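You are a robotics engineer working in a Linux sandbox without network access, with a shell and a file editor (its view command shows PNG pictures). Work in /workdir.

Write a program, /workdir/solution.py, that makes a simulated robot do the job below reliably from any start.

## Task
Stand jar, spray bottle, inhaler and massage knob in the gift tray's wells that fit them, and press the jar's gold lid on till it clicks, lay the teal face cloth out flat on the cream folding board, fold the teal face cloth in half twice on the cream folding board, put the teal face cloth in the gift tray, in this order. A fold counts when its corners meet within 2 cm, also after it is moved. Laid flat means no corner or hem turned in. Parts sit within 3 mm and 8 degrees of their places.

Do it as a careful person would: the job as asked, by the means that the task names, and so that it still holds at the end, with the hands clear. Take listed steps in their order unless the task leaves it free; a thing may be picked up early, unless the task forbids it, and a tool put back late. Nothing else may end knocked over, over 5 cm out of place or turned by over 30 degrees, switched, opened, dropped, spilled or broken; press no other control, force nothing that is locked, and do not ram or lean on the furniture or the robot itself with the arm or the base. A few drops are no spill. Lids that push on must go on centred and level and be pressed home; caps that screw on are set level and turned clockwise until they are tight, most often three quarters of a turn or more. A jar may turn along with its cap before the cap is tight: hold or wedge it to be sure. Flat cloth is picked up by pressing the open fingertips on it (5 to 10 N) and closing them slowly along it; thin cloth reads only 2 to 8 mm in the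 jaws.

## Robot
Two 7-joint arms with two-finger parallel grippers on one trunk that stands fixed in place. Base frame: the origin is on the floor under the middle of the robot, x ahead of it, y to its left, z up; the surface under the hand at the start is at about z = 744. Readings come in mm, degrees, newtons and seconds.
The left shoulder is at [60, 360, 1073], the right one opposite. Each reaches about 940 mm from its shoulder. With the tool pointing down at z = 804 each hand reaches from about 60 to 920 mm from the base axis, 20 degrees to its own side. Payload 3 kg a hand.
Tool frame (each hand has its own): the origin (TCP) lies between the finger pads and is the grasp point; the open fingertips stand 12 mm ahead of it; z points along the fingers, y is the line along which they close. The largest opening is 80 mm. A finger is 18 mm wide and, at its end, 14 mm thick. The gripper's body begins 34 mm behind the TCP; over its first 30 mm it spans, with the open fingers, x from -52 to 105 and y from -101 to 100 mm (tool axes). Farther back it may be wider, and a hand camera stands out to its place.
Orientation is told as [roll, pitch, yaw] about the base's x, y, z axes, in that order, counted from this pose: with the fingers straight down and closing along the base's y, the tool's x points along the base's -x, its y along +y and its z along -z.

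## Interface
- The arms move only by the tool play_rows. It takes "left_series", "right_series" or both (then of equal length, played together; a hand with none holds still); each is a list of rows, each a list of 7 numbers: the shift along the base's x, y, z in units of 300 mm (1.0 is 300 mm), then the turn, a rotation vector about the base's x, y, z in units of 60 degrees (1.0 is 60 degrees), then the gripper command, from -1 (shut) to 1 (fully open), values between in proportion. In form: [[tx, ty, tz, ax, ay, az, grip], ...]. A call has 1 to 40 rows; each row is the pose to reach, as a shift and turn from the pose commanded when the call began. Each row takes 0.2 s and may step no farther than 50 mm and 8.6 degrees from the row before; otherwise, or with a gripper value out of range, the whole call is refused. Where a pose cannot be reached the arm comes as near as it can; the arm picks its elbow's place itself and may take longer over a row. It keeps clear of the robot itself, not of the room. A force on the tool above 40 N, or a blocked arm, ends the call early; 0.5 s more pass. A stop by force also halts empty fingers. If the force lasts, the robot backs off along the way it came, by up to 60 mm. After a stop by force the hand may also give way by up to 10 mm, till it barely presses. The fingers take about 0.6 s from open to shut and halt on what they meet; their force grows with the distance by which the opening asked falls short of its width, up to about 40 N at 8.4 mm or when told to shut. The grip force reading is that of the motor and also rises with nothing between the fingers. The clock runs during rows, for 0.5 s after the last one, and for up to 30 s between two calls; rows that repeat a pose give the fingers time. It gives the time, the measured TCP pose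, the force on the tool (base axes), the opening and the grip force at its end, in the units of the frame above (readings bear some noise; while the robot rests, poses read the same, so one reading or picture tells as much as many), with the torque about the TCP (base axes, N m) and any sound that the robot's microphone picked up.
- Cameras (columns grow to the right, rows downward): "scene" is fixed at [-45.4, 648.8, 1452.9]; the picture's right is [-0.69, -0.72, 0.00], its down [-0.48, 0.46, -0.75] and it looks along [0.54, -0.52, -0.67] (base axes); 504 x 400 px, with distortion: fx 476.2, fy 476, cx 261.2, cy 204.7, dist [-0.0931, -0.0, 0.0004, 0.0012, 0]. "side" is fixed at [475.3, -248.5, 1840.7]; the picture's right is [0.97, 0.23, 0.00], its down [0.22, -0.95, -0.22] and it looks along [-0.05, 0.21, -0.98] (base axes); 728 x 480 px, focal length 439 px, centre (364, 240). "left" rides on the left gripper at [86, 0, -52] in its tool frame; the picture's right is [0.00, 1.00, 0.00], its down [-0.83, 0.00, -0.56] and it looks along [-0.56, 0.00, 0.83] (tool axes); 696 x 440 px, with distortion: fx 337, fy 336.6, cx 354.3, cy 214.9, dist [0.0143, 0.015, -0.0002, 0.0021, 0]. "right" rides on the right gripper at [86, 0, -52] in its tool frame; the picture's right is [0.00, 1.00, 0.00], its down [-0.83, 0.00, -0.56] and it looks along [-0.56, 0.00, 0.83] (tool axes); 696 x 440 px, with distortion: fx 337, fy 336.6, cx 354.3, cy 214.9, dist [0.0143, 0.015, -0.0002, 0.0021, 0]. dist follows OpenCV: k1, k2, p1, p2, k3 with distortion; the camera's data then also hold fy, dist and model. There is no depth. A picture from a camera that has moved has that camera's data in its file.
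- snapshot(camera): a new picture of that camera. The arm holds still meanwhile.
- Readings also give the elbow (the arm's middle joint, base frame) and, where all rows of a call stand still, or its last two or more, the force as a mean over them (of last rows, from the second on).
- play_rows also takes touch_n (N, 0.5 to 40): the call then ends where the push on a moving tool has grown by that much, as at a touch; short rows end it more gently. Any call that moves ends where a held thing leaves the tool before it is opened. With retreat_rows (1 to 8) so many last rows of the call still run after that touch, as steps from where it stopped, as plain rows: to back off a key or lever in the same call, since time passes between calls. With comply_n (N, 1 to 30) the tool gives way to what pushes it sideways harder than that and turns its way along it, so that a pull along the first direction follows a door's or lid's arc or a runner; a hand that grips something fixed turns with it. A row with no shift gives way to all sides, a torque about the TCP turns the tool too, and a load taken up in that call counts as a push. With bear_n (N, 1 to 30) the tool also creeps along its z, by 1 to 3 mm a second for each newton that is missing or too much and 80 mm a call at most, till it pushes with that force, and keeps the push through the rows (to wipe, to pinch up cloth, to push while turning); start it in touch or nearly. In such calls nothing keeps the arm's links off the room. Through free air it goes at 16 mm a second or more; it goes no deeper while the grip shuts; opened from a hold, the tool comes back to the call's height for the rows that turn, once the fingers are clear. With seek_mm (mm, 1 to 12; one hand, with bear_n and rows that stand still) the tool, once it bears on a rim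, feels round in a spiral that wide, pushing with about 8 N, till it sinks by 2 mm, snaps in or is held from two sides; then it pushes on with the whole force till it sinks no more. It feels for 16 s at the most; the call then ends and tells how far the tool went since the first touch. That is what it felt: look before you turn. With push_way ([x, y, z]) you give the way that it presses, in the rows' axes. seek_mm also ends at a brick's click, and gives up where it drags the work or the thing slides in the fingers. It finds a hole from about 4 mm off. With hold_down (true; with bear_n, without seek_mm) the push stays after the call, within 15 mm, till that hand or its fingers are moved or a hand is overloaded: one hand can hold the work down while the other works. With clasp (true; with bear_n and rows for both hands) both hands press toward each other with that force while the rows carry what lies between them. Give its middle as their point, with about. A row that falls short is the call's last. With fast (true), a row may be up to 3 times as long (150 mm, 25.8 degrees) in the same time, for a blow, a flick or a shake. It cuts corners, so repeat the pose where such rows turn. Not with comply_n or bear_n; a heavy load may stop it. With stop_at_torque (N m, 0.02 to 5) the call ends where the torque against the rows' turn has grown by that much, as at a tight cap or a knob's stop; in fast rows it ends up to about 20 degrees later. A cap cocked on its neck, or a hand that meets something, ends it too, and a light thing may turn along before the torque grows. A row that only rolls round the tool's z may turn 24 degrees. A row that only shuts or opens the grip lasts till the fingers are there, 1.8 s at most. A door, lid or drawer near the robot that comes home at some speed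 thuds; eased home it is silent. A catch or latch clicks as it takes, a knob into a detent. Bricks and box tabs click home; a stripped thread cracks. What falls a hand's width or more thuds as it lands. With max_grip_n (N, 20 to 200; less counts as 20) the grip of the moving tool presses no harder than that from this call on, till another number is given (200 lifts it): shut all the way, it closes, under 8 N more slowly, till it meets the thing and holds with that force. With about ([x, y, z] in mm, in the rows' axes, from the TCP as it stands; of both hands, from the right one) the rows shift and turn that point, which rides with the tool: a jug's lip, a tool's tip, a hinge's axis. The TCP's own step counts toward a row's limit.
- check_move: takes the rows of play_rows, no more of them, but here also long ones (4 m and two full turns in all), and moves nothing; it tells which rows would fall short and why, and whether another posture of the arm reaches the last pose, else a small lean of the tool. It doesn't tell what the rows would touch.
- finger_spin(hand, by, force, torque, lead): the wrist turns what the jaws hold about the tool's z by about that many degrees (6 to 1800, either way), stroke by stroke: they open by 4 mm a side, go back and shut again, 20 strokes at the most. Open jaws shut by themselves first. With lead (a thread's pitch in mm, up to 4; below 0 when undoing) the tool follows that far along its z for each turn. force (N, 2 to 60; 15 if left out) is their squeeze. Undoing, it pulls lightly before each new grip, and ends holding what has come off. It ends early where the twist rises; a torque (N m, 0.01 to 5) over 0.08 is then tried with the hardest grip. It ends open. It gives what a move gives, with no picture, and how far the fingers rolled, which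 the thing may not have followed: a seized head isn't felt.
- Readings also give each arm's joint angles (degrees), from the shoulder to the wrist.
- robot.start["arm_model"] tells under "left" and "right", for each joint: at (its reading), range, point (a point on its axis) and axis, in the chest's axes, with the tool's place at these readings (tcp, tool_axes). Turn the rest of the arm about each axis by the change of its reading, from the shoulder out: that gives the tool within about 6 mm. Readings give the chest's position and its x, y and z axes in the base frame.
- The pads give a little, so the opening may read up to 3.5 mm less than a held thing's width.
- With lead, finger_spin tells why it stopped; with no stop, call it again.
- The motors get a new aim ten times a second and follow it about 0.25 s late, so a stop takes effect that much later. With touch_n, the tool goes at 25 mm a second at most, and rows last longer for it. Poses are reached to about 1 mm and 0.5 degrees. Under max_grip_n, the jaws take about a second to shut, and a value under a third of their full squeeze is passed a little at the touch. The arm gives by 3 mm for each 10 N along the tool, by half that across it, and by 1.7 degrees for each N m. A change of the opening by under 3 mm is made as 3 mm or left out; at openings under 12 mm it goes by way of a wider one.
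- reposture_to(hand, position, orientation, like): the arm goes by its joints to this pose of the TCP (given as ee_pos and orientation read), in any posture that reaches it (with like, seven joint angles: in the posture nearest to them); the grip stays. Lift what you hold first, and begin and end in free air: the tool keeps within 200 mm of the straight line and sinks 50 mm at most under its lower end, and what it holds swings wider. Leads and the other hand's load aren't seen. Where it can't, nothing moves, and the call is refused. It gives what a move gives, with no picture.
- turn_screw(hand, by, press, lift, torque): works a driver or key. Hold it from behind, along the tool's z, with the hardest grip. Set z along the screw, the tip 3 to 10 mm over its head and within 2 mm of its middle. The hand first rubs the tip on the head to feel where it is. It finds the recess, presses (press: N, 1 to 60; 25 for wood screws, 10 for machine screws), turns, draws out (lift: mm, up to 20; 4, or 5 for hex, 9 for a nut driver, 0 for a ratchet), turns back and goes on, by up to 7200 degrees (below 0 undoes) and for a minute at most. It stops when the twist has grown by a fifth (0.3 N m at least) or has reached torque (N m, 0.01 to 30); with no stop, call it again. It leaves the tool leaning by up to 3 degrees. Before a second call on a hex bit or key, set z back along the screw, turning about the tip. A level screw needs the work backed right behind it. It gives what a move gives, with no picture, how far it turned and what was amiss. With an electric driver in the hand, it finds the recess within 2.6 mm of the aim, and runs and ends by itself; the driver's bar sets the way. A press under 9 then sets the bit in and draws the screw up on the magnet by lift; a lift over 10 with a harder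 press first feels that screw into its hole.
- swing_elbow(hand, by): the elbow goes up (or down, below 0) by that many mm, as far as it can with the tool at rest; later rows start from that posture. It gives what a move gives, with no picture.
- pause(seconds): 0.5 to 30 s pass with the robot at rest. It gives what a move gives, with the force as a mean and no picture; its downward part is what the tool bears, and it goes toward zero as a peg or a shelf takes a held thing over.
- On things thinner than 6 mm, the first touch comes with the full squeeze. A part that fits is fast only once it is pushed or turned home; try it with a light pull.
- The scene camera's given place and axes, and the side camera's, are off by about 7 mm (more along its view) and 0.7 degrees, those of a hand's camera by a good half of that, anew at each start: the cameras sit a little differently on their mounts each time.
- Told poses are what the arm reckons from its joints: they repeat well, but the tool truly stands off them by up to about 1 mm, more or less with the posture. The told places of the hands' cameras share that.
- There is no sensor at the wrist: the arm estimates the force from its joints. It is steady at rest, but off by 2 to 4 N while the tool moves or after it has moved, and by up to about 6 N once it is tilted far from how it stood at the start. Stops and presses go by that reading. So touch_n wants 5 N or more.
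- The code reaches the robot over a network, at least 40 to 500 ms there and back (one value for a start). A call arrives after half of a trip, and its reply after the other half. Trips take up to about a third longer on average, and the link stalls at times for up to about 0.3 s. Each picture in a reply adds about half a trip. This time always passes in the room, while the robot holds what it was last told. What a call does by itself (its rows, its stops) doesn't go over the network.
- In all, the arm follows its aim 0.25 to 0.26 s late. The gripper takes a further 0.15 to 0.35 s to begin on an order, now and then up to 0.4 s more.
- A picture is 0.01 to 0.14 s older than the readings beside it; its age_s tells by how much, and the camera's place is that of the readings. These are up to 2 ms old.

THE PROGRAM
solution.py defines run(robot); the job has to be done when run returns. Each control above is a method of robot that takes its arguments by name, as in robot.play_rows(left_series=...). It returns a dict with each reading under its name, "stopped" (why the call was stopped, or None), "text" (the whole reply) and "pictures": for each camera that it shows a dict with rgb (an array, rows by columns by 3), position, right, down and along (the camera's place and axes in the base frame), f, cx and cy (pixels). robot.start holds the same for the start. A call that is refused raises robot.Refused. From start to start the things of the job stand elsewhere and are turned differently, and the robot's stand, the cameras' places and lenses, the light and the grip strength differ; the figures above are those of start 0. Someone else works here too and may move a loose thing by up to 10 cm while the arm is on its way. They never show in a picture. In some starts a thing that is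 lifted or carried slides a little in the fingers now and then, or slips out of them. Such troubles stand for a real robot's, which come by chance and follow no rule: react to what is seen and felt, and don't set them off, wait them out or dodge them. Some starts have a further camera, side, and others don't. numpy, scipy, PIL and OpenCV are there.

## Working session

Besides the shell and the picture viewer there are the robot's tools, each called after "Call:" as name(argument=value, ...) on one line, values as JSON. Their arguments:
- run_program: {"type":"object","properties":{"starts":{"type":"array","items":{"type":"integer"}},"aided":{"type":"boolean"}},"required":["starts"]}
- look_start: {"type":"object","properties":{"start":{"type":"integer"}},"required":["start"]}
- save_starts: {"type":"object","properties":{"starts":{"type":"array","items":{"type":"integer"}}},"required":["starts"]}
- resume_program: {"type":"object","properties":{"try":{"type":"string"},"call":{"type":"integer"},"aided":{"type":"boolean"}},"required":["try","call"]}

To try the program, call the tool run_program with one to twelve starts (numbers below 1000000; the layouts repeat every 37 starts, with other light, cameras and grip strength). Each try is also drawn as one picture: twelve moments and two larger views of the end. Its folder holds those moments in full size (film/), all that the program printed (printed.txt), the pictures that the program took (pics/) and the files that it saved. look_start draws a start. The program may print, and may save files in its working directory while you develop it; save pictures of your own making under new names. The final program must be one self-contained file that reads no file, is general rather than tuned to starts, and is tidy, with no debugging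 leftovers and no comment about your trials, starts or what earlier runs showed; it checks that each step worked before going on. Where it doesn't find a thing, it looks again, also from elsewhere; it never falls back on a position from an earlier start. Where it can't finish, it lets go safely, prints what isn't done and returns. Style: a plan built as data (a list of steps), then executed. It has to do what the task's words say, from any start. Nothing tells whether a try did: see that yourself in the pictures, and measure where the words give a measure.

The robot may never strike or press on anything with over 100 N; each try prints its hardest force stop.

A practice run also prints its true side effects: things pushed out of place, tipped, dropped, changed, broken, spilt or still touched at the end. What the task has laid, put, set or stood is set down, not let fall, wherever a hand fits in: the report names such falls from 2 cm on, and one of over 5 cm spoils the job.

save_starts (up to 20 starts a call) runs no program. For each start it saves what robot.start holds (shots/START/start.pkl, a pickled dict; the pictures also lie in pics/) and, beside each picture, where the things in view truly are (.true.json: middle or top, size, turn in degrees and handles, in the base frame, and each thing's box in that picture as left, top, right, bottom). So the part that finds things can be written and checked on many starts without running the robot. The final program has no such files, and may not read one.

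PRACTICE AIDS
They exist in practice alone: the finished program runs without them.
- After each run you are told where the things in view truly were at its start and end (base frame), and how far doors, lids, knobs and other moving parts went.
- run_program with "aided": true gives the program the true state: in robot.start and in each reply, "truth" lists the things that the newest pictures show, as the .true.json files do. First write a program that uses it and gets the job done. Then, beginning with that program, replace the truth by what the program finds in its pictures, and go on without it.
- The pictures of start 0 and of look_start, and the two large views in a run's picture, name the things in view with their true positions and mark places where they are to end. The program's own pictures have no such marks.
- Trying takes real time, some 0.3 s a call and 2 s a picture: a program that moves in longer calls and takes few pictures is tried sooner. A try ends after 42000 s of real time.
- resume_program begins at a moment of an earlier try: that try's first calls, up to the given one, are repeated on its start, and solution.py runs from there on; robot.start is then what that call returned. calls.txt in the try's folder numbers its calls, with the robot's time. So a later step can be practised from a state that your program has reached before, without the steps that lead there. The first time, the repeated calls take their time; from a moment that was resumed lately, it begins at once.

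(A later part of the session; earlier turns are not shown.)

Call:
run_program(starts=[74,76,78,79,80,83,87,88,91,92,93,98], aided=true)

```text
start 74: the program ran to its end; ended at 1050 s after 414 calls; force stops 0; side effects: none; picture: runs/043_start74/film.png
truly, at the start (base frame, mm): brown gift tray middle [522.0, -301.0, 755.0], turned 99.0 degrees; green balm jar middle [542.0, 438.0, 759.0], turned -14.0 degrees; sealed spray bottle middle [637.0, 462.0, 779.0], turned -94.0 degrees; white inhaler stick middle [687.0, 348.0, 773.0], turned -50.0 degrees; wooden massage knob middle [452.0, 235.0, 769.0], turned -108.0 degrees; gold lid middle [593.0, 276.0, 748.0], turned -10.0 degrees; teal face cloth middle [394.0, 374.0, 762.0], its own corners [[477.0, 422.0, 753.0], [416.0, 305.0, 743.0], [395.0, 250.0, 743.0], [434.0, 507.0, 743.0]], 28% lying open; cream folding board top [522.0, 25.0, 744.0], turned -90.0 degrees; gift tray top [554.0, -296.0, 744.0], turned 99.0 degrees; open bottle of rub middle [235.0, 636.0, 771.0], turned 51.0 degrees
truly, at the end (base frame, mm): brown gift tray middle [525.0, -300.0, 755.0], turned 100.0 degrees; green balm jar middle [440.0, -386.0, 763.0], turned -131.0 degrees; sealed spray bottle middle [431.0, -333.0, 783.0], turned -163.0 degrees; white inhaler stick middle [424.0, -288.0, 777.0], turned -110.0 degrees; wooden massage knob middle [417.0, -244.0, 773.0], turned -167.0 degrees; gold lid middle [440.0, -386.0, 782.0], turned -60.0 degrees; teal face cloth middle [559.0, -286.0, 756.0], its own corners [[619.0, -205.0, 752.0], [604.0, -202.0, 759.0], [622.0, -210.0, 769.0], [618.0, -205.0, 747.0]], 26% lying open; cream folding board top [522.0, 25.0, 744.0], turned -90.0 degrees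; gift tray top [557.0, -294.0, 744.0], turned 100.0 degrees; blue spray box middle [375.0, -535.0, 781.0], turned 0.0 degrees; purple roll-on box middle [379.0, -603.0, 781.0], turned 0.0 degrees; open bottle of rub middle [235.0, 636.0, 771.0], turned 51.0 degrees; open bottle of rub middle [235.0, 694.0, 771.0], turned -168.0 degrees; yellow balm box middle [375.0, -671.0, 781.0], turned 0.0 degrees; open bottle of rub middle [175.0, 636.0, 771.0], turned 4.0 degrees; open bottle of rub middle [175.0, 694.0, 771.0], turned 145.0 degrees
^^^^^^^^^^^^^^^^^^^^^^^^^^^^^^^^^^^^^^^^^^^^^^
  File "solution.py", line 2274, in call
    if r.get('clock', 0) > _last.get('limit', 1400): raise KeyboardInterrupt('time limit')
                                                     ^^^^^^^^^^^^^^^^^^^^^^^^^^^^^^^^^^^^^
KeyboardInterrupt: time limit

start 76: the program ran to its end; ended at 1051 s after 405 calls; force stops 3, the hardest at 40 N; side effects: gift cloth is still touched; picture: runs/043_start76/film.png
truly, at the start (base frame, mm): brown gift tray middle [509.0, -317.0, 755.0], turned -85.0 degrees; green balm jar middle [604.0, 323.0, 759.0], turned 142.0 degrees; sealed spray bottle middle [671.0, 287.0, 779.0], turned -100.0 degrees; white inhaler stick middle [621.0, 499.0, 773.0], turned -179.0 degrees; wooden massage knob middle [515.0, 320.0, 769.0], turned -15.0 degrees; gold lid middle [445.0, 233.0, 748.0], turned 8.0 degrees; teal face cloth middle [432.0, 394.0, 767.0], its own corners [[521.0, 429.0, 755.0], [444.0, 337.0, 743.0], [401.0, 282.0, 743.0], [468.0, 469.0, 743.0]], 22% lying open; cream folding board top [522.0, 25.0, 744.0], turned -90.0 degrees; gift tray top [476.0, -320.0, 744.0], turned -85.0 degrees
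truly, at the end (base frame, mm): brown gift tray middle [511.0, -316.0, 755.0], turned -85.0 degrees; green balm jar middle [602.0, -236.0, 763.0], turned 102.0 degrees; sealed spray bottle middle [607.0, -289.0, 783.0], turned -140.0 degrees; white inhaler stick middle [612.0, -334.0, 777.0], turned 11.0 degrees; wooden massage knob middle [616.0, -378.0, 773.0], turned -155.0 degrees; gold lid middle [602.0, -236.0, 782.0], turned -163.0 degrees; teal face cloth middle [494.0, -293.0, 756.0], its own corners [[555.0, -214.0, 747.0], [564.0, -222.0, 766.0], [546.0, -215.0, 767.0], [547.0, -214.0, 752.0]], 26% lying open; cream folding board top [522.0, 25.0, 744.0], turned -90.0 degrees; gift tray top [479.0, -319.0, 744.0], turned -85.0 degrees; blue spray box middle [375.0, -535.0, 781.0], turned 0.0 degrees; purple roll-on box middle [379.0, -603.0, 781.0], turned 0.0 degrees; yellow balm box middle [375.0, -671.0, 781.0], turned 0.0 degrees; open bottle of rub middle [235.0, 636.0, 771.0], turned 51.0 degrees; open bottle of rub middle [175.0, 636.0, 771.0], turned 4.0 degrees; carton leaflet middle [644.0, -685.0, 873.0], turned -90.0 degrees; small blue tray middle [175.0, 665.0, 747.0], turned -90.0 degrees
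^^^^^^^^^^^^^^^^^^^^^^^^^^^^^^^^^^^^^^^^^^^^^^
  File "solution.py", line 2274, in call
    if r.get('clock', 0) > _last.get('limit', 1400): raise KeyboardInterrupt('time limit')
                                                     ^^^^^^^^^^^^^^^^^^^^^^^^^^^^^^^^^^^^^
KeyboardInterrupt: time limit

start 78: the program ran to its end; ended at 1050 s after 441 calls; force stops 0; side effects: none; picture: runs/043_start78/film.png
truly, at the start (base frame, mm): brown gift tray middle [638.0, -137.0, 755.0], turned -89.0 degrees; green balm jar middle [778.0, 421.0, 759.0], turned -141.0 degrees; sealed spray bottle middle [646.0, 400.0, 779.0], turned -90.0 degrees; white inhaler stick middle [613.0, 452.0, 773.0], turned -20.0 degrees; wooden massage knob middle [762.0, 569.0, 769.0], turned -160.0 degrees; gold lid middle [764.0, 498.0, 748.0], turned 99.0 degrees; teal face cloth middle [532.0, 540.0, 764.0], its own corners [[614.0, 592.0, 756.0], [549.0, 469.0, 744.0], [522.0, 406.0, 765.0], [566.0, 657.0, 743.0]], 25% lying open; cream folding board top [622.0, 175.0, 744.0], turned -90.0 degrees; gift tray top [606.0, -138.0, 744.0], turned -89.0 degrees
truly, at the end (base frame, mm): brown gift tray middle [640.0, -136.0, 755.0], turned -90.0 degrees; green balm jar middle [737.0, -66.0, 763.0], turned -142.0 degrees; sealed spray bottle middle [737.0, -118.0, 783.0], turned -140.0 degrees; white inhaler stick middle [738.0, -164.0, 777.0], turned -50.0 degrees; wooden massage knob middle [737.0, -209.0, 773.0], turned 149.0 degrees; gold lid middle [737.0, -66.0, 782.0], turned 39.0 degrees; teal face cloth middle [620.0, -110.0, 757.0], its own corners [[696.0, -48.0, 769.0], [669.0, -38.0, 758.0], [688.0, -39.0, 752.0], [694.0, -41.0, 747.0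]], 25% lying open; cream folding board top [622.0, 175.0, 744.0], turned -90.0 degrees; gift tray top [607.0, -136.0, 744.0], turned -90.0 degrees; yellow balm box middle [475.0, -521.0, 781.0], turned 0.0 degrees; purple roll-on box middle [479.0, -453.0, 781.0], turned 0.0 degrees; blue spray box middle [475.0, -385.0, 781.0], turned 0.0 degrees; red inhaler box middle [479.0, -589.0, 781.0], turned 0.0 degrees; small brown order carton left bottom flap middle [423.0, -740.0, 748.0], turned to 0.0 degrees (shut 90.0, open 0.0)
truly, parts that move: small brown order carton left bottom flap turns from 90 (shut) to 0 (open) degrees: 0 at the start, 0 to 0 on the way, 0 at the end
^^^^^^^^^^^^^^^^^^^^^^^^^^^^^^^^^^^^^^^^^^^^^^
  File "solution.py", line 2274, in call
    if r.get('clock', 0) > _last.get('limit', 1400): raise KeyboardInterrupt('time limit')
                                                     ^^^^^^^^^^^^^^^^^^^^^^^^^^^^^^^^^^^^^
KeyboardInterrupt: time limit

start 79: the program ran to its end; ended at 1050 s after 453 calls; force stops 0; side effects: none; picture: runs/043_start79/film.png
truly, at the start (base frame, mm): brown gift tray middle [678.0, -305.0, 755.0], turned -101.0 degrees; green balm jar middle [840.0, 355.0, 759.0], turned -98.0 degrees; sealed spray bottle middle [765.0, 396.0, 779.0], turned -171.0 degrees; white inhaler stick middle [895.0, 244.0, 773.0], turned 56.0 degrees; wooden massage knob middle [907.0, 388.0, 769.0], turned -42.0 degrees; gold lid middle [576.0, 243.0, 748.0], turned 84.0 degrees; teal face cloth middle [584.0, 414.0, 766.0], its own corners [[671.0, 453.0, 749.0], [600.0, 347.0, 743.0], [576.0, 381.0, 792.0], [594.0, 519.0, 744.0]], 22% lying open; cream folding board top [722.0, 25.0, 744.0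], turned -90.0 degrees; gift tray top [646.0, -299.0, 744.0], turned -101.0 degrees; open bottle of rub middle [435.0, 636.0, 771.0], turned 51.0 degrees
truly, at the end (base frame, mm): brown gift tray middle [679.0, -304.0, 755.0], turned -101.0 degrees; green balm jar middle [789.0, -255.0, 763.0], turned -169.0 degrees; sealed spray bottle middle [779.0, -306.0, 783.0], turned -180.0 degrees; white inhaler stick middle [770.0, -351.0, 777.0], turned 46.0 degrees; wooden massage knob middle [762.0, -394.0, 773.0], turned -167.0 degrees; gold lid middle [789.0, -255.0, 782.0], turned 54.0 degrees; teal face cloth middle [633.0, -323.0, 756.0], its own corners [[690.0, -406.0, 763.0], [685.0, -405.0, 755.0], [689.0, -399.0, 747.0], [689.0, -402.0, 770.0]], 25% lying open; cream folding board top [722.0, 25.0, 744.0], turned -90.0 degrees; gift tray top [647.0, -298.0, 744.0], turned -101.0 degrees; blue spray box middle [575.0, -535.0, 781.0], turned 0.0 degrees; purple roll-on box middle [579.0, -603.0, 781.0], turned 0.0 degrees; yellow balm box middle [575.0, -671.0, 781.0], turned 0.0 degrees
^^^^^^^^^^^^^^^^^^^^^^^^^^^^^^^^^^^^^^^^^^^^^^
  File "solution.py", line 2274, in call
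    if r.get('clock', 0) > _last.get('limit', 1400): raise KeyboardInterrupt('time limit')
                                                     ^^^^^^^^^^^^^^^^^^^^^^^^^^^^^^^^^^^^^
KeyboardInterrupt: time limit

start 80: the program ran to its end; ended at 1053 s after 439 calls; force stops 0; side effects: gift cloth is still touched; picture: runs/043_start80/film.png
truly, at the start (base frame, mm): brown gift tray middle [563.0, -284.0, 755.0], turned -91.0 degrees; green balm jar middle [572.0, 256.0, 759.0], turned -88.0 degrees; sealed spray bottle middle [788.0, 431.0, 779.0], turned -10.0 degrees; white inhaler stick middle [666.0, 454.0, 773.0], turned -86.0 degrees; wooden massage knob middle [679.0, 255.0, 769.0], turned 73.0 degrees; gold lid middle [752.0, 268.0, 748.0], turned -150.0 degrees; teal face cloth middle [478.0, 358.0, 763.0], its own corners [[576.0, 398.0, 743.0], [499.0, 300.0, 743.0], [454.0, 252.0, 743.0], [526.0, 479.0, 743.0]], 27% lying open; cream folding board top [622.0, 25.0, 744.0], turned -90.0 degrees; gift tray top [530.0, -284.0, 744.0], turned -91.0 degrees; open bottle of rub middle [275.0, 694.0, 771.0], turned 145.0 degrees; open bottle of rub middle [335.0, 694.0, 771.0], turned -168.0 degrees; open bottle of rub middle [275.0, 636.0, 771.0], turned 4.0 degrees; open bottle of rub middle [335.0, 636.0, 771.0], turned 51.0 degrees; open bottle of rub middle [215.0, 694.0, 771.0], turned 98.0 degrees; open bottle of rub middle [215.0, 636.0, 771.0], turned -43.0 degrees; small blue tray middle [275.0, 665.0, 747.0], turned -90.0 degrees
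truly, at the end (base frame, mm): brown gift tray middle [564.0, -284.0, 755.0], turned -91.0 degrees; green balm jar middle [663.0, -216.0, 763.0], turned -97.0 degrees; sealed spray bottle middle [661.0, -270.0, 783.0], turned -41.0 degrees; white inhaler stick middle [660.0, -314.0, 777.0], turned -117.0 degrees; wooden massage knob middle [660.0, -359.0, 773.0], turned 53.0 degrees; gold lid middle [663.0, -216.0, 782.0], turned 169.0 degrees; teal face cloth middle [436.0, -115.0, 1004.0], its own corners [[447.0, -163.0, 855.0], [509.0, -140.0, 1057.0], [520.0, -119.0, 1039.0], [433.0, -127.0, 841.0]], 12% lying open; cream folding board top [622.0, 25.0, 744.0], turned -90.0 degrees; gift tray top [531.0, -283.0, 744.0], turned -91.0 degrees; blue spray box middle [475.0, -535.0, 781.0], turned 0.0 degrees; purple roll-on box middle [479.0, -603.0, 781.0], turned 0.0 degrees; yellow balm box middle [475.0, -671.0, 781.0], turned 0.0 degrees; red inhaler box middle [479.0, -739.0, 781.0], turned 0.0 degrees
^^^^^^^^^^^^^^^^^^^^^^^^^^^^^^^^^^^^^^^^^^^^^^
  File "solution.py", line 2274, in call
    if r.get('clock', 0) > _last.get('limit', 1400): raise KeyboardInterrupt('time limit')
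                                                     ^^^^^^^^^^^^^^^^^^^^^^^^^^^^^^^^^^^^^
KeyboardInterrupt: time limit

start 83: the program ran to its end; ended at 1050 s after 453 calls; force stops 0; side effects: none; picture: runs/043_start83/film.png
truly, at the start (base frame, mm): brown gift tray middle [537.0, -248.0, 755.0], turned -88.0 degrees; green balm jar middle [718.0, 396.0, 759.0], turned -97.0 degrees; sealed spray bottle middle [585.0, 447.0, 779.0], turned 27.0 degrees; white inhaler stick middle [420.0, 322.0, 773.0], turned -165.0 degrees; wooden massage knob middle [666.0, 477.0, 769.0], turned 33.0 degrees; gold lid middle [587.0, 330.0, 748.0], turned -1.0 degrees; teal face cloth middle [426.0, 452.0, 763.0], its own corners [[527.0, 462.0, 743.0], [431.0, 388.0, 743.0], [395.0, 427.0, 799.0], [475.0, 569.0, 743.0]], 25% lying open; cream folding board top [572.0, 75.0, 744.0], turned -90.0 degrees; gift tray top [505.0, -249.0, 744.0], turned -88.0 degrees
truly, at the end (base frame, mm): brown gift tray middle [538.0, -246.0, 755.0], turned -89.0 degrees; green balm jar middle [633.0, -174.0, 763.0], turned -108.0 degrees; sealed spray bottle middle [635.0, -227.0, 783.0], turned -44.0 degrees; white inhaler stick middle [637.0, -272.0, 777.0], turned -155.0 degrees; wooden massage knob middle [637.0, -316.0, 773.0], turned -17.0 degrees; gold lid middle [633.0, -174.0, 782.0], turned -81.0 degrees; teal face cloth middle [518.0, -219.0, 757.0], its own corners [[577.0, -148.0, 752.0], [578.0, -151.0, 756.0], [564.0, -148.0, 752.0], [588.0, -153.0, 770.0]], 24% lying open; cream folding board top [572.0, 75.0, 744.0], turned -90.0 degrees; gift tray top [505.0, -247.0, 744.0], turned -89.0 degrees; open bottle of rub middle [225.0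, 686.0, 771.0], turned 4.0 degrees; open bottle of rub middle [165.0, 686.0, 771.0], turned -43.0 degrees; small blue tray middle [225.0, 715.0, 747.0], turned -90.0 degrees; open bottle of rub middle [165.0, 744.0, 771.0], turned 98.0 degrees; blue spray box middle [425.0, -485.0, 781.0], turned 0.0 degrees
^^^^^^^^^^^^^^^^^^^^^^^^^^^^^^^^^^^^^^^^^^^^^^
  File "solution.py", line 2274, in call
    if r.get('clock', 0) > _last.get('limit', 1400): raise KeyboardInterrupt('time limit')
                                                     ^^^^^^^^^^^^^^^^^^^^^^^^^^^^^^^^^^^^^
KeyboardInterrupt: time limit

start 87: the program ran to its end; ended at 1051 s after 459 calls; force stops 1, the hardest at 40 N; side effects: none; picture: runs/043_start87/film.png
truly, at the start (base frame, mm): brown gift tray middle [472.0, -170.0, 755.0], turned -95.0 degrees; green balm jar middle [687.0, 492.0, 759.0], turned 131.0 degrees; sealed spray bottle middle [617.0, 592.0, 779.0], turned -99.0 degrees; white inhaler stick middle [606.0, 460.0, 773.0], turned 42.0 degrees; wooden massage knob middle [493.0, 643.0, 769.0], turned 71.0 degrees; gold lid middle [480.0, 383.0, 748.0], turned 116.0 degrees; teal face cloth middle [390.0, 528.0, 763.0], its own corners [[492.0, 546.0, 752.0], [400.0, 472.0, 743.0], [418.0, 429.0, 746.0], [443.0, 617.0, 744.0]], 24% lying open; cream folding board top [522.0, 175.0, 744.0], turned -90.0 degrees; gift tray top [440.0, -167.0, 744.0], turned -95.0 degrees
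truly, at the end (base frame, mm): brown gift tray middle [474.0, -169.0, 755.0], turned -95.0 degrees; green balm jar middle [577.0, -108.0, 763.0], turned 130.0 degrees; sealed spray bottle middle [573.0, -160.0, 783.0], turned -179.0 degrees; white inhaler stick middle [569.0, -205.0, 777.0], turned -38.0 degrees; wooden massage knob middle [566.0, -249.0, 773.0], turned -10.0 degrees; gold lid middle [577.0, -108.0, 782.0], turned -21.0 degrees; teal face cloth middle [465.0, -134.0, 759.0], its own corners [[544.0, -84.0, 790.0], [528.0, -76.0, 758.0], [530.0, -77.0, 750.0], [525.0, -76.0, 746.0]], 24% lying open; cream folding board top [522.0, 175.0, 744.0], turned -90.0 degrees; gift tray top [441.0, -167.0, 744.0], turned -95.0 degrees; blue spray box middle [375.0, -385.0, 781.0], turned 0.0 degrees; purple roll-on box middle [379.0, -453.0, 781.0], turned 0.0 degrees; yellow balm box middle [375.0, -521.0, 781.0], turned 0.0 degrees; carton leaflet middle [644.0, -535.0, 873.0], turned -90.0 degrees
truly, parts that move: small brown order carton left bottom flap turns from 90 (shut) to 0 (open) degrees: 0 at the start, 0 to 0 on the way, 0 at the end; small brown order carton left wall turns from 90 (shut) to 0 (open) degrees: 2 at the start, 2 to 2 on the way, 2 at the end
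^^^^^^^^^^^^^^^^^^^^^^^^^^^^^^^^^^^^^^^^^^^^^^
  File "solution.py", line 2274, in call
    if r.get('clock', 0) > _last.get('limit', 1400): raise KeyboardInterrupt('time limit')
                                                     ^^^^^^^^^^^^^^^^^^^^^^^^^^^^^^^^^^^^^
KeyboardInterrupt: time limit

start 88: the program ran to its end; ended at 1051 s after 512 calls; force stops 3, the hardest at 40 N; side effects: none; picture: runs/043_start88/film.png
truly, at the start (base frame, mm): brown gift tray middle [560.0, 12.0, 755.0], turned -86.0 degrees; green balm jar middle [735.0, 735.0, 759.0], turned 141.0 degrees; sealed spray bottle middle [529.0, 586.0, 779.0], turned 28.0 degrees; white inhaler stick middle [666.0, 697.0, 773.0], turned 85.0 degrees; wooden massage knob middle [661.0, 637.0, 769.0], turned 77.0 degrees; gold lid middle [592.0, 575.0, 748.0], turned 178.0 degrees; teal face cloth middle [428.0, 712.0, 764.0], its own corners [[529.0, 731.0, 743.0], [439.0, 657.0, 743.0], [366.0, 677.0, 796.0], [457.0, 837.0, 742.0]], 24% lying open; cream folding board top [572.0, 325.0, 744.0], turned -90.0 degrees; gift tray top [528.0, 9.0, 744.0], turned -86.0 degrees; blue spray box middle [425.0, -235.0, 781.0], turned 0.0 degrees; open bottle of rub middle [165.0, 936.0, 771.0], turned -43.0 degrees; open bottle of rub middle [225.0, 936.0, 771.0], turned 4.0 degrees; open bottle of rub middle [285.0, 936.0, 771.0], turned 51.0 degrees; open bottle of rub middle [165.0, 994.0, 771.0], turned 98.0 degrees; open bottle of rub middle [225.0, 994.0, 771.0], turned 145.0 degrees; small blue tray middle [225.0, 965.0, 747.0], turned -90.0 degrees
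truly, at the end (base frame, mm): brown gift tray middle [562.0, 12.0, 755.0], turned -87.0 degrees; green balm jar middle [657.0, 87.0, 763.0], turned 140.0 degrees; sealed spray bottle middle [660.0, 34.0, 783.0], turned -53.0 degrees; white inhaler stick middle [662.0, -10.0, 777.0], turned -5.0 degrees; wooden massage knob middle [664.0, -53.0, 773.0], turned 17.0 degrees; gold lid middle [657.0, 87.0, 782.0], turned 78.0 degrees; teal face cloth middle [525.0, 34.0, 757.0], its own corners [[585.0, 110.0, 761.0], [593.0, 112.0, 756.0], [602.0, 107.0, 750.0], [589.0, 102.0, 768.0]], 26% lying open; cream folding board top [572.0, 325.0, 744.0], turned -90.0 degrees; gift tray top [530.0, 11.0, 744.0], turned -87.0 degrees; blue spray box middle [425.0, -235.0, 781.0], turned 0.0 degrees; red inhaler box middle [429.0, -439.0, 781.0], turned 0.0 degrees; purple roll-on box middle [429.0, -303.0, 781.0], turned 0.0 degrees; yellow balm box middle [425.0, -371.0, 781.0], turned 0.0 degrees; small brown order carton left bottom flap middle [373.0, -590.0, 748.0], turned to 0.0 degrees (shut 90.0, open 0.0); small brown order carton front bottom flap middle [369.0, -615.0, 742.0], turned to 0.0 degrees (shut 90.0, open 0.0); small brown order carton left wall middle [460.0, -590.0, 748.0], turned to 2.0 degrees (shut 90.0, open 0.0)
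truly, parts that move: small brown order carton left bottom flap turns from 90 (shut) to 0 (open) degrees: 0 at the start, 0 to 0 on the way, 0 at the end; small brown order carton left wall turns from 90 (shut) to 0 (open) degrees: 2 at the start, 2 to 2 on the way, 2 at the end; small brown order carton left top flap turns from 90 (shut) to 0 (open) degrees: 0 at the start, 0 to 0 on the way, 0 at the end; small brown order carton front bottom flap turns from 90 (shut) to 0 (open) degrees: 0 at the start, 0 to 0 on the way, 0 at the end
^^^^^^^^^^^^^^^^^^^^^^^^^^^^^^^^^^^^^^^^^^^^^^
  File "solution.py", line 2274, in call
    if r.get('clock', 0) > _last.get('limit', 1400): raise KeyboardInterrupt('time limit')
                                                     ^^^^^^^^^^^^^^^^^^^^^^^^^^^^^^^^^^^^^
KeyboardInterrupt: time limit

start 91: the program ran to its end; ended at 1050 s after 468 calls; force stops 0; side effects: none; picture: runs/043_start91/film.png
truly, at the start (base frame, mm): brown gift tray middle [669.0, -57.0, 755.0], turned -98.0 degrees; green balm jar middle [698.0, 664.0, 759.0], turned -86.0 degrees; sealed spray bottle middle [470.0, 490.0, 779.0], turned -151.0 degrees; white inhaler stick middle [749.0, 617.0, 773.0], turned 67.0 degrees; wooden massage knob middle [717.0, 734.0, 769.0], turned -78.0 degrees; gold lid middle [802.0, 700.0, 748.0], turned -11.0 degrees; teal face cloth middle [519.0, 653.0, 762.0], its own corners [[615.0, 704.0, 743.0], [548.0, 578.0, 743.0], [503.0, 628.0, 796.0], [538.0, 750.0, 751.0]], 24% lying open; cream folding board top [622.0, 275.0, 744.0], turned -90.0 degrees; gift tray top [636.0, -52.0, 744.0], turned -98.0 degrees; open bottle of rub middle [215.0, 886.0, 771.0], turned -43.0 degrees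; open bottle of rub middle [275.0, 886.0, 771.0], turned 4.0 degrees; open bottle of rub middle [215.0, 944.0, 771.0], turned 98.0 degrees; open bottle of rub middle [335.0, 886.0, 771.0], turned 51.0 degrees; open bottle of rub middle [275.0, 944.0, 771.0], turned 145.0 degrees; small blue tray middle [275.0, 915.0, 747.0], turned -90.0 degrees; open bottle of rub middle [335.0, 944.0, 771.0], turned -168.0 degrees
truly, at the end (base frame, mm): brown gift tray middle [670.0, -56.0, 755.0], turned -99.0 degrees; green balm jar middle [777.0, -1.0, 763.0], turned -134.0 degrees; sealed spray bottle middle [770.0, -54.0, 783.0], turned 108.0 degrees; white inhaler stick middle [762.0, -98.0, 777.0], turned 7.0 degrees; wooden massage knob middle [755.0, -141.0, 773.0], turned 121.0 degrees; gold lid middle [777.0, -1.0, 782.0], turned -60.0 degrees; teal face cloth middle [631.0, -52.0, 757.0], its own corners [[718.0, -4.0, 765.0], [713.0, 1.0, 748.0], [718.0, 0.0, 755.0], [709.0, 11.0, 763.0]], 26% lying open; cream folding board top [622.0, 275.0, 744.0], turned -90.0 degrees; gift tray top [638.0, -51.0, 744.0], turned -99.0 degrees; red inhaler box middle [479.0, -489.0, 781.0], turned 0.0 degrees; yellow balm box middle [475.0, -421.0, 781.0], turned 0.0 degrees; purple roll-on box middle [479.0, -353.0, 781.0], turned 0.0 degrees; small brown order carton left bottom flap middle [423.0, -640.0, 748.0], turned to 0.0 degrees (shut 90.0, open 0.0); blue spray box middle [475.0, -285.0, 781.0], turned 0.0 degrees; small brown order carton front bottom flap middle [419.0, -665.0, 742.0], turned to 0.0 degrees (shut 90.0, open 0.0); small brown order carton left wall middle [510.0, -640.0, 748.0], turned to 2.0 degrees (shut 90.0, open 0.0)
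truly, parts that move: small brown order carton left bottom flap turns from 90 (shut) to 0 (open) degrees: 0 at the start, 0 to 0 on the way, 0 at the end; small brown order carton left wall turns from 90 (shut) to 0 (open) degrees: 2 at the start, 2 to 2 on the way, 2 at the end; small brown order carton front bottom flap turns from 90 (shut) to 0 (open) degrees: 0 at the start, 0 to 0 on the way, 0 at the end
^^^^^^^^^^^^^^^^^^^^^^^^^^^^^^^^^^^^^^^^^^^^^^
  File "solution.py", line 2274, in call
    if r.get('clock', 0) > _last.get('limit', 1400): raise KeyboardInterrupt('time limit')
                                                     ^^^^^^^^^^^^^^^^^^^^^^^^^^^^^^^^^^^^^
KeyboardInterrupt: time limit

start 92: the program ran to its end; ended at 1053 s after 457 calls; force stops 0; side effects: none; picture: runs/043_start92/film.png
truly, at the start (base frame, mm): brown gift tray middle [509.0, -141.0, 755.0], turned -87.0 degrees; green balm jar middle [707.0, 461.0, 759.0], turned -83.0 degrees; sealed spray bottle middle [726.0, 525.0, 779.0], turned 124.0 degrees; white inhaler stick middle [641.0, 500.0, 773.0], turned -93.0 degrees; wooden massage knob middle [719.0, 651.0, 769.0], turned -66.0 degrees; gold lid middle [571.0, 420.0, 748.0], turned -8.0 degrees; teal face cloth middle [438.0, 485.0, 764.0], its own corners [[535.0, 501.0, 743.0], [443.0, 423.0, 743.0], [468.0, 387.0, 743.0], [490.0, 599.0, 743.0]], 25% lying open; cream folding board top [572.0, 175.0, 744.0], turned -90.0 degrees; gift tray top [476.0, -142.0, 744.0], turned -87.0 degrees
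truly, at the end (base frame, mm): brown gift tray middle [511.0, -139.0, 755.0], turned -88.0 degrees; green balm jar middle [606.0, -66.0, 763.0], turned -113.0 degrees; sealed spray bottle middle [607.0, -118.0, 783.0], turned 64.0 degrees; white inhaler stick middle [609.0, -163.0, 777.0], turned -163.0 degrees; wooden massage knob middle [611.0, -206.0, 773.0], turned -147.0 degrees; gold lid middle [606.0, -66.0, 782.0], turned -148.0 degrees; teal face cloth middle [479.0, -111.0, 757.0], its own corners [[547.0, -41.0, 752.0], [545.0, -41.0, 765.0], [563.0, -59.0, 779.0], [540.0, -43.0, 747.0]], 26% lying open; cream folding board top [572.0, 175.0, 744.0], turned -90.0 degrees; gift tray top [478.0, -141.0, 744.0], turned -88.0 degrees; blue spray box middle [425.0, -385.0, 781.0], turned 0.0 degrees; purple roll-on box middle [429.0, -453.0, 781.0], turned 0.0 degrees; yellow balm box middle [425.0, -521.0, 781.0], turned 0.0 degrees; red inhaler box middle [429.0, -589.0, 781.0], turned 0.0 degrees; small brown order carton left bottom flap middle [373.0, -740.0, 748.0], turned to 0.0 degrees (shut 90.0, open 0.0)
truly, parts that move: small brown order carton left bottom flap turns from 90 (shut) to 0 (open) degrees: 0 at the start, 0 to 0 on the way, 0 at the end
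^^^^^^^^^^^^^^^^^^^^^^^^^^^^^^^^^^^^^^^^^^^^^^
  File "solution.py", line 2274, in call
    if r.get('clock', 0) > _last.get('limit', 1400): raise KeyboardInterrupt('time limit')
                                                     ^^^^^^^^^^^^^^^^^^^^^^^^^^^^^^^^^^^^^
KeyboardInterrupt: time limit

start 93: the program ran to its end; ended at 1051 s after 495 calls; force stops 0; side effects: none; picture: runs/043_start93/film.png
truly, at the start (base frame, mm): brown gift tray middle [472.0, -193.0, 755.0], turned -87.0 degrees; green balm jar middle [494.0, 338.0, 759.0], turned 173.0 degrees; sealed spray bottle middle [561.0, 453.0, 779.0], turned 136.0 degrees; white inhaler stick middle [477.0, 582.0, 773.0], turned -89.0 degrees; wooden massage knob middle [698.0, 371.0, 769.0], turned -21.0 degrees; gold lid middle [574.0, 530.0, 748.0], turned 176.0 degrees; teal face cloth middle [400.0, 482.0, 766.0], its own corners [[478.0, 531.0, 746.0], [414.0, 418.0, 744.0], [329.0, 427.0, 769.0], [430.0, 611.0, 743.0]], 22% lying open; cream folding board top [522.0, 125.0, 744.0], turned -90.0 degrees; gift tray top [439.0, -195.0, 744.0], turned -87.0 degrees
truly, at the end (base frame, mm): brown gift tray middle [476.0, -191.0, 755.0], turned -87.0 degrees; green balm jar middle [569.0, -116.0, 763.0], turned 165.0 degrees; sealed spray bottle middle [573.0, -168.0, 783.0], turned 75.0 degrees; white inhaler stick middle [576.0, -213.0, 777.0], turned -174.0 degrees; wooden massage knob middle [576.0, -258.0, 773.0], turned -72.0 degrees; gold lid middle [569.0, -116.0, 782.0], turned 102.0 degrees; teal face cloth middle [440.0, -199.0, 757.0], its own corners [[506.0, -123.0, 753.0], [515.0, -136.0, 758.0], [521.0, -148.0, 769.0], [511.0, -124.0, 747.0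]], 27% lying open; cream folding board top [522.0, 125.0, 744.0], turned -90.0 degrees; gift tray top [443.0, -192.0, 744.0], turned -87.0 degrees; blue spray box middle [375.0, -435.0, 781.0], turned 0.0 degrees; purple roll-on box middle [379.0, -503.0, 781.0], turned 0.0 degrees; yellow balm box middle [375.0, -571.0, 781.0], turned 0.0 degrees; open bottle of rub middle [235.0, 736.0, 771.0], turned 51.0 degrees; open bottle of rub middle [175.0, 736.0, 771.0], turned 4.0 degrees; carton leaflet middle [644.0, -585.0, 873.0], turned -90.0 degrees; open bottle of rub middle [235.0, 794.0, 771.0], turned -168.0 degrees
^^^^^^^^^^^^^^^^^^^^^^^^^^^^^^^^^^^^^^^^^^^^^^
  File "solution.py", line 2274, in call
    if r.get('clock', 0) > _last.get('limit', 1400): raise KeyboardInterrupt('time limit')
                                                     ^^^^^^^^^^^^^^^^^^^^^^^^^^^^^^^^^^^^^
KeyboardInterrupt: time limit

start 98: the program ran to its end; ended at 1054 s after 433 calls; force stops 0; side effects: none; picture: runs/043_start98/film.png
truly, at the start (base frame, mm): brown gift tray middle [613.0, -89.0, 755.0], turned -89.0 degrees; green balm jar middle [727.0, 522.0, 759.0], turned -98.0 degrees; sealed spray bottle middle [642.0, 671.0, 779.0], turned 166.0 degrees; white inhaler stick middle [726.0, 672.0, 773.0], turned 91.0 degrees; wooden massage knob middle [599.0, 484.0, 769.0], turned -91.0 degrees; gold lid middle [727.0, 438.0, 748.0], turned -180.0 degrees; teal face cloth middle [494.0, 584.0, 762.0], its own corners [[596.0, 607.0, 743.0], [507.0, 533.0, 743.0], [511.0, 466.0, 743.0], [534.0, 690.0, 743.0]], 28% lying open; cream folding board top [622.0, 225.0, 744.0], turned -90.0 degrees; gift tray top [581.0, -89.0, 744.0], turned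 -89.0 degrees; open bottle of rub middle [335.0, 836.0, 771.0], turned 51.0 degrees; small blue tray middle [275.0, 865.0, 747.0], turned -90.0 degrees
truly, at the end (base frame, mm): brown gift tray middle [616.0, -89.0, 755.0], turned -89.0 degrees; green balm jar middle [713.0, -17.0, 763.0], turned -118.0 degrees; sealed spray bottle middle [714.0, -71.0, 783.0], turned 87.0 degrees; white inhaler stick middle [714.0, -116.0, 777.0], turned 2.0 degrees; wooden massage knob middle [715.0, -159.0, 773.0], turned -162.0 degrees; gold lid middle [713.0, -17.0, 782.0], turned 108.0 degrees; teal face cloth middle [603.0, -64.0, 757.0], its own corners [[678.0, 5.0, 747.0], [669.0, 5.0, 755.0], [662.0, 9.0, 756.0], [671.0, 4.0, 766.0]], 25% lying open; cream folding board top [622.0, 225.0, 744.0], turned -90.0 degrees; gift tray top [583.0, -89.0, 744.0], turned -89.0 degrees; blue spray box middle [475.0, -335.0, 781.0], turned 0.0 degrees; purple roll-on box middle [479.0, -403.0, 781.0], turned 0.0 degrees; carton leaflet middle [744.0, -485.0, 873.0], turned -90.0 degrees
truly, parts that move: small brown order carton left bottom flap turns from 90 (shut) to 0 (open) degrees: 0 at the start, 0 to 0 on the way, 0 at the end; small brown order carton left wall turns from 90 (shut) to 0 (open) degrees: 2 at the start, 2 to 2 on the way, 2 at the end
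^^^^^^^^^^^^^^^^^^^^^^^^^^^^^^^^^^^^^^^^^^^^^^
  File "solution.py", line 2274, in call
    if r.get('clock', 0) > _last.get('limit', 1400): raise KeyboardInterrupt('time limit')
                                                     ^^^^^^^^^^^^^^^^^^^^^^^^^^^^^^^^^^^^^
KeyboardInterrupt: time limit
```

```bash
cd /workdir; python3 tools/cl.py $(ls runs | grep 043_) | cut -c1-200 | paste -sd' ' | sed 's/043_start/\n/g; s/   */ /g'; echo; for d in runs/043_*; do grep "^TUCK 0" $d/log.txt | head -5 | grep -v nook | sed "s/^TUCK 0/${d:14}/; s/, /,/g; s/ est.*//; s/ box.*//" | head -4; done
```

```text
74 flat1(0m)@267#128 F1+ T6/10 M10/7 [150,307] F2+ T11 M12 [154,158] ST+ T17 Min [157,160] 
76 flat7(0m)@622#251 F1+ T2/6 M5/8 [150,305] F2+ T10 M13 [156,156] ST+ T15 Min [164,156] 
78 flat2(0m)@323#169 F1+ T9/2 M13/8 [148,306] F2+ T8 M9 [154,152] ST+ T15 Min [158,156] 
79 flat3(0m)@425#219 F1+ T9/12 M15/5 [153,309] F2+ T19 M14 [162,153] ST+ T39 Min [170,164] flat5(0m)@879#387 F1+ T15/9 M7/16 [154,310] F2+ T16 M16 [162,157] ST+ T11 Min [164,157] 
80 flat4(2m)@439#215 F1+ T8/10 M10/6 [151,308] F2+ T8 M7 [161,154] ST+ T27 Min [165,156] 
83 flat3(0m)@350#177 F1+ T9/13 M19/5 [149,308] F2+ T8 M10 [154,155] ST+ T13 Min [158,153] 
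87 flat8(2m)@565#261 F1+ T14/9 M17/9 [151,306] F2- T14 M24 [153,157] ST+ T14 Min [153,156] 
88 flat3(0m)@316#155 F1+ T9/13 M12/8 [150,307] F2+ T16 M15 [156,155] ST+ T31 Min [162,156] REFUSED reposture_to it found no way there; nothing moved REFUSED reposture_to it found no way there; nothing flat5(1m)@914#446 F1+ T9/8 M12/8 [150,307] F2- T22 M20 [155,154] ST+ T16 Min [156,154] 
91 flat3(0m)@460#222 F1+ T13/10 M10/7 [151,310] F2+ T13 M13 [155,157] ST+ T10 Min [156,156] 
92 flat1(0m)@222#126 F1+ T7/10 M9/8 [149,307] F2- T11 M70 [156,154] ST+ T16 Min [155,156] 
93 flat1(0m)@348#224 F1+ T19/20 M20/13 [152,309] F2+ T18 M8 [158,153] ST+ T17 Min [157,153] 
98 flat3(0m)@367#168 F1+ T14/14 M19/5 [152,311] F2+ T15 M11 [154,153] ST+ T21 Min [155,156]

74 stowed #186 T 17 M 15 u [-39,-39,-32,-48] v [-25,-23,-30,-25] z [3,8,15,26]
74 u+42/+9 #198 T 11 M 8 u [0,0,1,-7] v [-28,-26,-33,-26] z [3,8,14,28]
74 v+25/+12 #210 T 19 M 12 u [0,1,0,-6] v [-17,-14,-24,-5] z [3,8,14,27]
76 stowed #310 T 15 M 13 u [-35,-34,-32,-45] v [-33,-33,-32,-24] z [3,9,18,21]
76 u+42/+8 #322 T 10 M 6 u [-1,-1,-1,-7] v [-34,-34,-33,-25] z [3,9,18,21]
76 v+27/+14 #334 T 21 M 8 u [-1,-1,-1,-6] v [-23,-23,-22,-2] z [3,9,22,21]
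76 back #346 T 17 M 13 u [-16,-16,-15,-27] v [-31,-31,-31,-19] z [3,9,18,21]
78 stowed #227 T 15 M 18 u [-36,-33,-29,-43] v [-23,-22,-25,-19] z [3,8,14,26]
78 u+34/+10 #239 T 13 M 15 u [-2,1,1,-10] v [-27,-27,-30,-22] z [3,8,14,26]
78 v+18/+10 #251 T 16 M 17 u [-1,0,0,-10] v [-14,-14,-20,-7] z [3,8,14,26]
79 stowed #280 T 39 M 39 u [-4,-19,-28,-43] v [-47,-35,-41,-40] z [5,8,15,25]
79 u+40/+28 #292 T 19 M 18 u [0,0,0,-17] v [-45,-32,-39,-37] z [3,10,31,39]
79 v+23/+20 #304 T 25 M 15 u [0,0,5,-14] v [-41,-28,-26,-19] z [2,3,30,41]
80 stowed #275 T 27 M 28 u [-11,-31,-28,-37] v [-35,-38,-32,-28] z [4,9,16,21]
80 u+38/+23 #287 T 12 M 9 u [0,0,2,-6] v [-35,-37,-32,-27] z [3,22,30,30]
80 v+27/+20 #299 T 22 M 8 u [0,-1,1,-7] v [-24,-14,-9,-3] z [3,27,36,34]
83 stowed #235 T 13 M 22 u [-18,-25,-20,-30] v [-23,-32,-34,-27] z [6,10,15,24]
83 u+32/+16 #247 T 10 M 14 u [-2,-2,-1,-5] v [-21,-29,-31,-23] z [7,10,15,25]
83 v+15/+6 #259 T 16 M 9 u [-1,-1,-1,-6] v [-19,-23,-26,-11] z [7,11,16,25]
87 stowed #319 T 14 M 22 u [-30,-29,-30,-43] v [-22,-23,-30,-27] z [3,9,18,24]
87 u+41/+20 #331 T 14 M 25 u [-2,-2,-2,-14] v [-25,-25,-34,-32] z [3,10,19,49]
87 v+29/+10 #343 T 16 M 20 u [-1,-1,-2,-11] v [-14,-14,-19,-6] z [2,7,15,45]
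88 stowed #211 T 31 M 29 u [-19,-35,-36,-49] v [-27,-30,-23,-18] z [4,9,14,22]
88 u+39/+17 #221 T 18 M 13 u [0,0,0,-13] v [-28,-33,-27,-20] z [3,16,24,30]
88 v+14/+1 #231 T 23 M 12 u [0,1,0,-12] v [-28,-24,-17,-9] z [2,21,26,31]
91 stowed #279 T 10 M 12 u [-36,-34,-30,-40] v [-26,-24,-28,-27] z [4,11,19,22]
91 u+32/+5 #289 T 9 M 11 u [-6,-4,-1,-10] v [-29,-27,-30,-28] z [4,10,18,22]
91 v+20/+6 #299 T 9 M 10 u [-5,-4,-1,-10] v [-10,-9,-14,-10] z [4,13,23,23]
91 back #309 T 11 M 12 u [-24,-22,-18,-29] v [-28,-26,-31,-28] z [4,11,18,22]
92 stowed #184 T 16 M 11 u [-26,-19,-17,-29] v [-26,-29,-37,-27] z [3,8,14,26]
92 u+27/+11 #196 T 13 M 8 u [-7,-2,-1,-8] v [-25,-29,-37,-28] z [3,8,14,26]
92 v+27/+6 #208 T 17 M 9 u [-3,-1,-1,-9] v [-8,-14,-21,-5] z [3,8,14,25]
92 back #220 T 16 M 11 u [-23,-18,-17,-28] v [-20,-25,-33,-22] z [3,9,14,25]
93 stowed #285 T 17 M 20 u [-31,-28,-38,-40] v [-11,-26,-23,-26] z [3,10,14,28]
93 u+28/+10 #297 T 17 M 21 u [-3,-2,-6,-9] v [-16,-31,-29,-32] z [3,10,15,29]
93 v+32/+18 #309 T 16 M 10 u [-1,-2,-7,-10] v [-5,-18,-3,-4] z [3,10,11,27]
93 back #321 T 17 M 18 u [-18,-17,-28,-32] v [-13,-26,-18,-20] z [3,10,14,28]
98 stowed #226 T 21 M 15 u [-40,-29,-27,-32] v [-16,-28,-32,-35] z [4,10,15,22]
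98 u+28/+3 #237 T 21 M 15 u [-12,-2,-1,-6] v [-18,-31,-36,-38] z [4,11,16,23]
98 v+27/+10 #247 T 14 M 13 u [-13,-2,0,-6] v [-3,-7,-11,-13] z [3,10,15,23]
```

```bash
cd /workdir; for d in runs/043_*; do grep "^TUCK" $d/log.txt | grep -E "^TUCK [0-9] (stowed|u[+-]|v[+-])" | awk -v s=${d:14} '{ if($3=="stowed") printf "\n%s c%s",s,$2; printf " | %s T%s M%s", ($3=="stowed"?"":$3),$6,$8; if($3 ~ /^u/) {x=$0; sub(/.* u \[/,"[",x); sub(/ box.*/,"",x); gsub(/, /,",",x); printf " %s %s",$4,x} }'; done; echo; grep -h "tray moved" runs/043_*/log.txt | cut -c16- | tr '\n' ' ' | cut -c1-900
```

```text
74 c0 |  T17 M15 | u+42/+9 T11 M8 #198 [0,0,1,-7] v [-28,-26,-33,-26] z [3,8,14,28] | v+25/+12 T19 M12
74 c1 |  T18 M16 | u+31/+3 T16 M14 #241 [-6,-4,1,-11] v [-28,-28,-37,-26] z [3,8,14,26] | v+23/+11 T20 M9
74 c2 |  T18 M18 | u+43/+9 T13 M7 #306 [0,1,1,-7] v [-30,-29,-38,-27] z [3,8,15,26] | v+26/+12 T22 M11
74 c3 |  T21 M18 | u+30/+3 T19 M16 #349 [-6,-4,0,-10] v [-30,-30,-43,-28] z [3,8,15,25] | v+30/+14 T21 M19
74 c4 |  T20 M18 | u+37/+8 T16 M5 #392 [-1,0,1,-6] v [-32,-30,-43,-29] z [3,8,15,25] | v+29/+12 T22 M7
76 c0 |  T15 M13 | u+42/+8 T10 M6 #322 [-1,-1,-1,-7] v [-34,-34,-33,-25] z [3,9,18,21] | v+27/+14 T21 M8
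76 c1 |  T18 M15 | u+35/+3 T15 M10 #387 [-4,-1,-1,-10] v [-32,-38,-38,-25] z [3,8,17,21] | v+24/+11 T19 M11
78 c0 |  T15 M18 | u+34/+10 T13 M15 #239 [-2,1,1,-10] v [-27,-27,-30,-22] z [3,8,14,26] | v+18/+10 T16 M17
78 c1 |  T23 M22 | u+40/+18 T16 M12 #282 [0,-1,0,-6] v [-36,-29,-33,-21] z [3,8,14,25] | v+26/+15 T30 M7
78 c2 |  T28 M25 | u+42/+13 T24 M19 #347 [1,-2,1,-9] v [-38,-27,-33,-16] z [3,7,13,24] | v+20/+18 T32 M23
78 c3 |  T25 M26 | u+43/+18 T19 M13 #390 [2,1,2,-6] v [-32,-30,-38,-20] z [3,8,14,25] | v+26/+19 T29 M19
78 c4 |  T25 M25 | u+34/+12 T21 M12 #433 [-3,-1,2,-8] v [-20,-26,-39,-20] z [3,9,14,25]
79 c0 |  T39 M39 | u+40/+28 T19 M18 #292 [0,0,0,-17] v [-45,-32,-39,-37] z [3,10,31,39] | v+23/+20 T25 M15
79 c0 |  T11 M15
80 c0 |  T27 M28 | u+38/+23 T12 M9 #287 [0,0,2,-6] v [-35,-37,-32,-27] z [3,22,30,30] | v+27/+20 T22 M8
80 c1 |  T37 M37 | u+45/+27 T17 M12 #330 [-1,-4,2,-10] v [-39,-37,-33,-25] z [3,19,29,27] | v+20/+12 T32 M12
80 c2 |  T34 M33 | u+49/+28 T14 M10 #398 [0,-3,3,-7] v [-39,-38,-36,-28] z [3,23,33,32] | v+28/+20 T32 M9
83 c0 |  T13 M22 | u+32/+16 T10 M14 #247 [-2,-2,-1,-5] v [-21,-29,-31,-23] z [7,10,15,25] | v+15/+6 T16 M9
83 c1 |  T18 M23 | u+51/+23 T18 M17 #290 [-1,-4,-1,-3] v [-21,-29,-39,-28] z [8,13,13,39] | v+28/+20 T22 M12
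83 c2 |  T19 M22 | u+38/+14 T20 M18 #355 [-2,-8,0,-8] v [-24,-34,-44,-33] z [8,14,12,29] | v+26/+12 T19 M12
83 c3 |  T21 M22 | u+43/+19 T20 M18 #398 [-1,-6,0,-4] v [-24,-32,-44,-34] z [8,16,11,39] | v+29/+20 T22 M11
83 c4 |  T18 M23 | u+44/+20 T17 M19 #442 [-1,-7,-1,-8] v [-24,-28,-41,-28] z [8,14,11,31]
87 c0 |  T14 M22 | u+41/+20 T14 M25 #331 [-2,-2,-2,-14] v [-25,-25,-34,-32] z [3,10,19,49] | v+29/+10 T16 M20
87 c1 |  T18 M28 | u+32/+16 T16 M22 #377 [-1,-1,-1,-13] v [-29,-28,-35,-25] z [3,9,16,41] | v+17/+2 T21 M21
87 c2 |  T24 M27 | u+45/+24 T16 M25 #442 [-2,-2,-1,-14] v [-32,-29,-33,-23] z [3,10,18,49] | v+25/+14 T21 M22
88 c0 |  T31 M29 | u+39/+17 T18 M13 #221 [0,0,0,-13] v [-28,-33,-27,-20] z [3,16,24,30] | v+14/+1 T23 M12
88 c1 |  T34 M31 | u+52/+25 T20 M12 #260 [1,1,1,-11] v [-32,-28,-26,-15] z [3,11,17,34] | v+18/+13 T27 M13
88 c0 |  T16 M19 | u+26/+3 T17 M17 #509 [-5,0,-1,-10] v [-22,-31,-39,-36] z [6,12,17,24]
91 c0 |  T10 M12 | u+32/+5 T9 M11 #289 [-6,-4,-1,-10] v [-29,-27,-30,-28] z [4,10,18,22] | v+20/+6 T9 M10
91 c1 |  T15 M15 | u+42/+15 T10 M6 #346 [-1,-1,-1,-6] v [-38,-39,-38,-30] z [4,11,18,21] | v+29/+10 T22 M8
91 c2 |  T17 M15 | u+29/+8 T14 M12 #386 [-4,-3,-1,-11] v [-35,-34,-36,-27] z [4,10,18,20] | v+23/+7 T15 M13
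91 c3 |  T17 M15 | u+36/+13 T13 M9 #425 [-2,-2,-2,-7] v [-35,-32,-38,-26] z [4,10,18,20] | v+29/+14 T20 M10
92 c0 |  T16 M11 | u+27/+11 T13 M8 #196 [-7,-2,-1,-8] v [-25,-29,-37,-28] z [3,8,14,26] | v+27/+6 T17 M9
92 c1 |  T21 M16 | u+33/+9 T18 M12 #261 [-3,-2,-1,-14] v [-30,-30,-37,-23] z [3,8,14,25] | v+17/+1 T23 M14
92 c2 |  T26 M21 | u+42/+20 T21 M14 #304 [-2,-2,-1,-14] v [-32,-27,-32,-17] z [3,8,14,28] | v+20/+10 T30 M20
92 c3 |  T31 M23 | u+34/+15 T24 M15 #347 [-1,-1,-1,-16] v [-33,-27,-31,-15] z [3,7,14,25] | v+14/+6 T32 M21
92 c4 |  T32 M24 | u+42/+21 T25 M20 #412 [-1,-2,-1,-15] v [-38,-32,-35,-18] z [3,7,14,31] | v+26/+15 T36 M22
92 c5 |  T37 M27 | u+38/+18 T28 M23 #455 [-3,-2,-1,-20] v [-34,-27,-29,-11] z [3,8,21,35]
93 c0 |  T17 M20 | u+28/+10 T17 M21 #297 [-3,-2,-6,-9] v [-16,-31,-29,-32] z [3,10,15,29] | v+32/+18 T16 M10
93 c1 |  T24 M23 | u+41/+12 T16 M11 #362 [-1,-2,-6,-13] v [-28,-38,-27,-27] z [3,10,12,27] | v+21/+4 T25 M13
93 c2 |  T27 M24 | u+42/+21 T19 M10 #405 [-1,-1,-1,-13] v [-26,-37,-27,-22] z [3,9,24,35] | v+22/+11 T30 M7
93 c3 |  T31 M27 | u+32/+16 T23 M16 #448 [-2,-1,-5,-17] v [-27,-36,-26,-20] z [3,8,22,32] | v+16/+6 T30 M20
98 c0 |  T21 M15 | u+28/+3 T21 M15 #237 [-12,-2,-1,-6] v [-18,-31,-36,-38] z [4,11,16,23] | v+27/+10 T14 M13
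98 c1 |  T19 M15 | u+36/+13 T17 M13 #278 [-3,0,0,-1] v [-22,-35,-39,-38] z [4,11,16,23] | v+33/+13 T19 M10
98 c2 |  T19 M15 | u+32/+7 T18 M13 #319 [-5,-2,0,-7] v [-20,-32,-38,-32] z [3,10,14,21] | v+23/+7 T17 M12
98 c3 |  T22 M15 | u+38/+13 T20 M16 #380 [0,-2,0,-2] v [-20,-31,-40,-36] z [3,11,14,29] | v+31/+11 T18 M11
98 c4 |  T21 M15 | u+32/+7 T21 M14 #421 [-7,-7,-1,-7] v [-18,-31,-38,-31] z [4,12,13,24] | v+25/+8 T16 M14
 [0.2 0.1] 0.0  [0.1 0.5] 0.1  [0.2 0.4] 0.0  [-0.1  0.3] 0.1  [-0.   0.4] 0.0  [-0.   0.1] -0.1  [0.1 0.1] 0.1  [ 0.3 -0.1] -0.0  [ 0.2 -0. ] -0.1  [0.4 0.9] -0.2  [0.1 0. ] 0.0  [0.2 0.2] -0.0  [0.5 0.2] -0.2  [0.2 0.7] -0.1  [0.6 0. ] -0.1  [-0.1  0.6] -0.0  [0.1 0.1] 0.0  [0.3 0.7] -0.2  [-0.3 -0.1] -0.0  [0.5 0.7] -0.1  [0.3 0.3] -0.1  [0.1 0.2] -0.0  [0.9 1.1] -0.2  [0.3 0.3] 0.0  [0.5 0. ] -0.1  [0.2 0.4] -0.1  [ 0.3 -0.1] -0.0  [0.2 0.1] -0.0  [ 0.3 -0. ] -0.0  [0.1 0.5] -0.1  [ 0.3 -0.3] 0.1  [-0.   0.5] -0.0  [0.3 0.1] -0.0  [0.2 0.2] -0.0  [0.4 0.7] -0.2  [0.  0.7] -0.2  [-0.3  0.3] -0.1  [0.3 0.2] 0.0  [ 0.9 -0.5] -0.1  [-0.3  0.7] -0.0 ay(); log('TUCK tray moved', (self.room.tray.middle - tray.middle).round(1), round(self.room.tray.yaw - tray.yaw, 1)) 
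```

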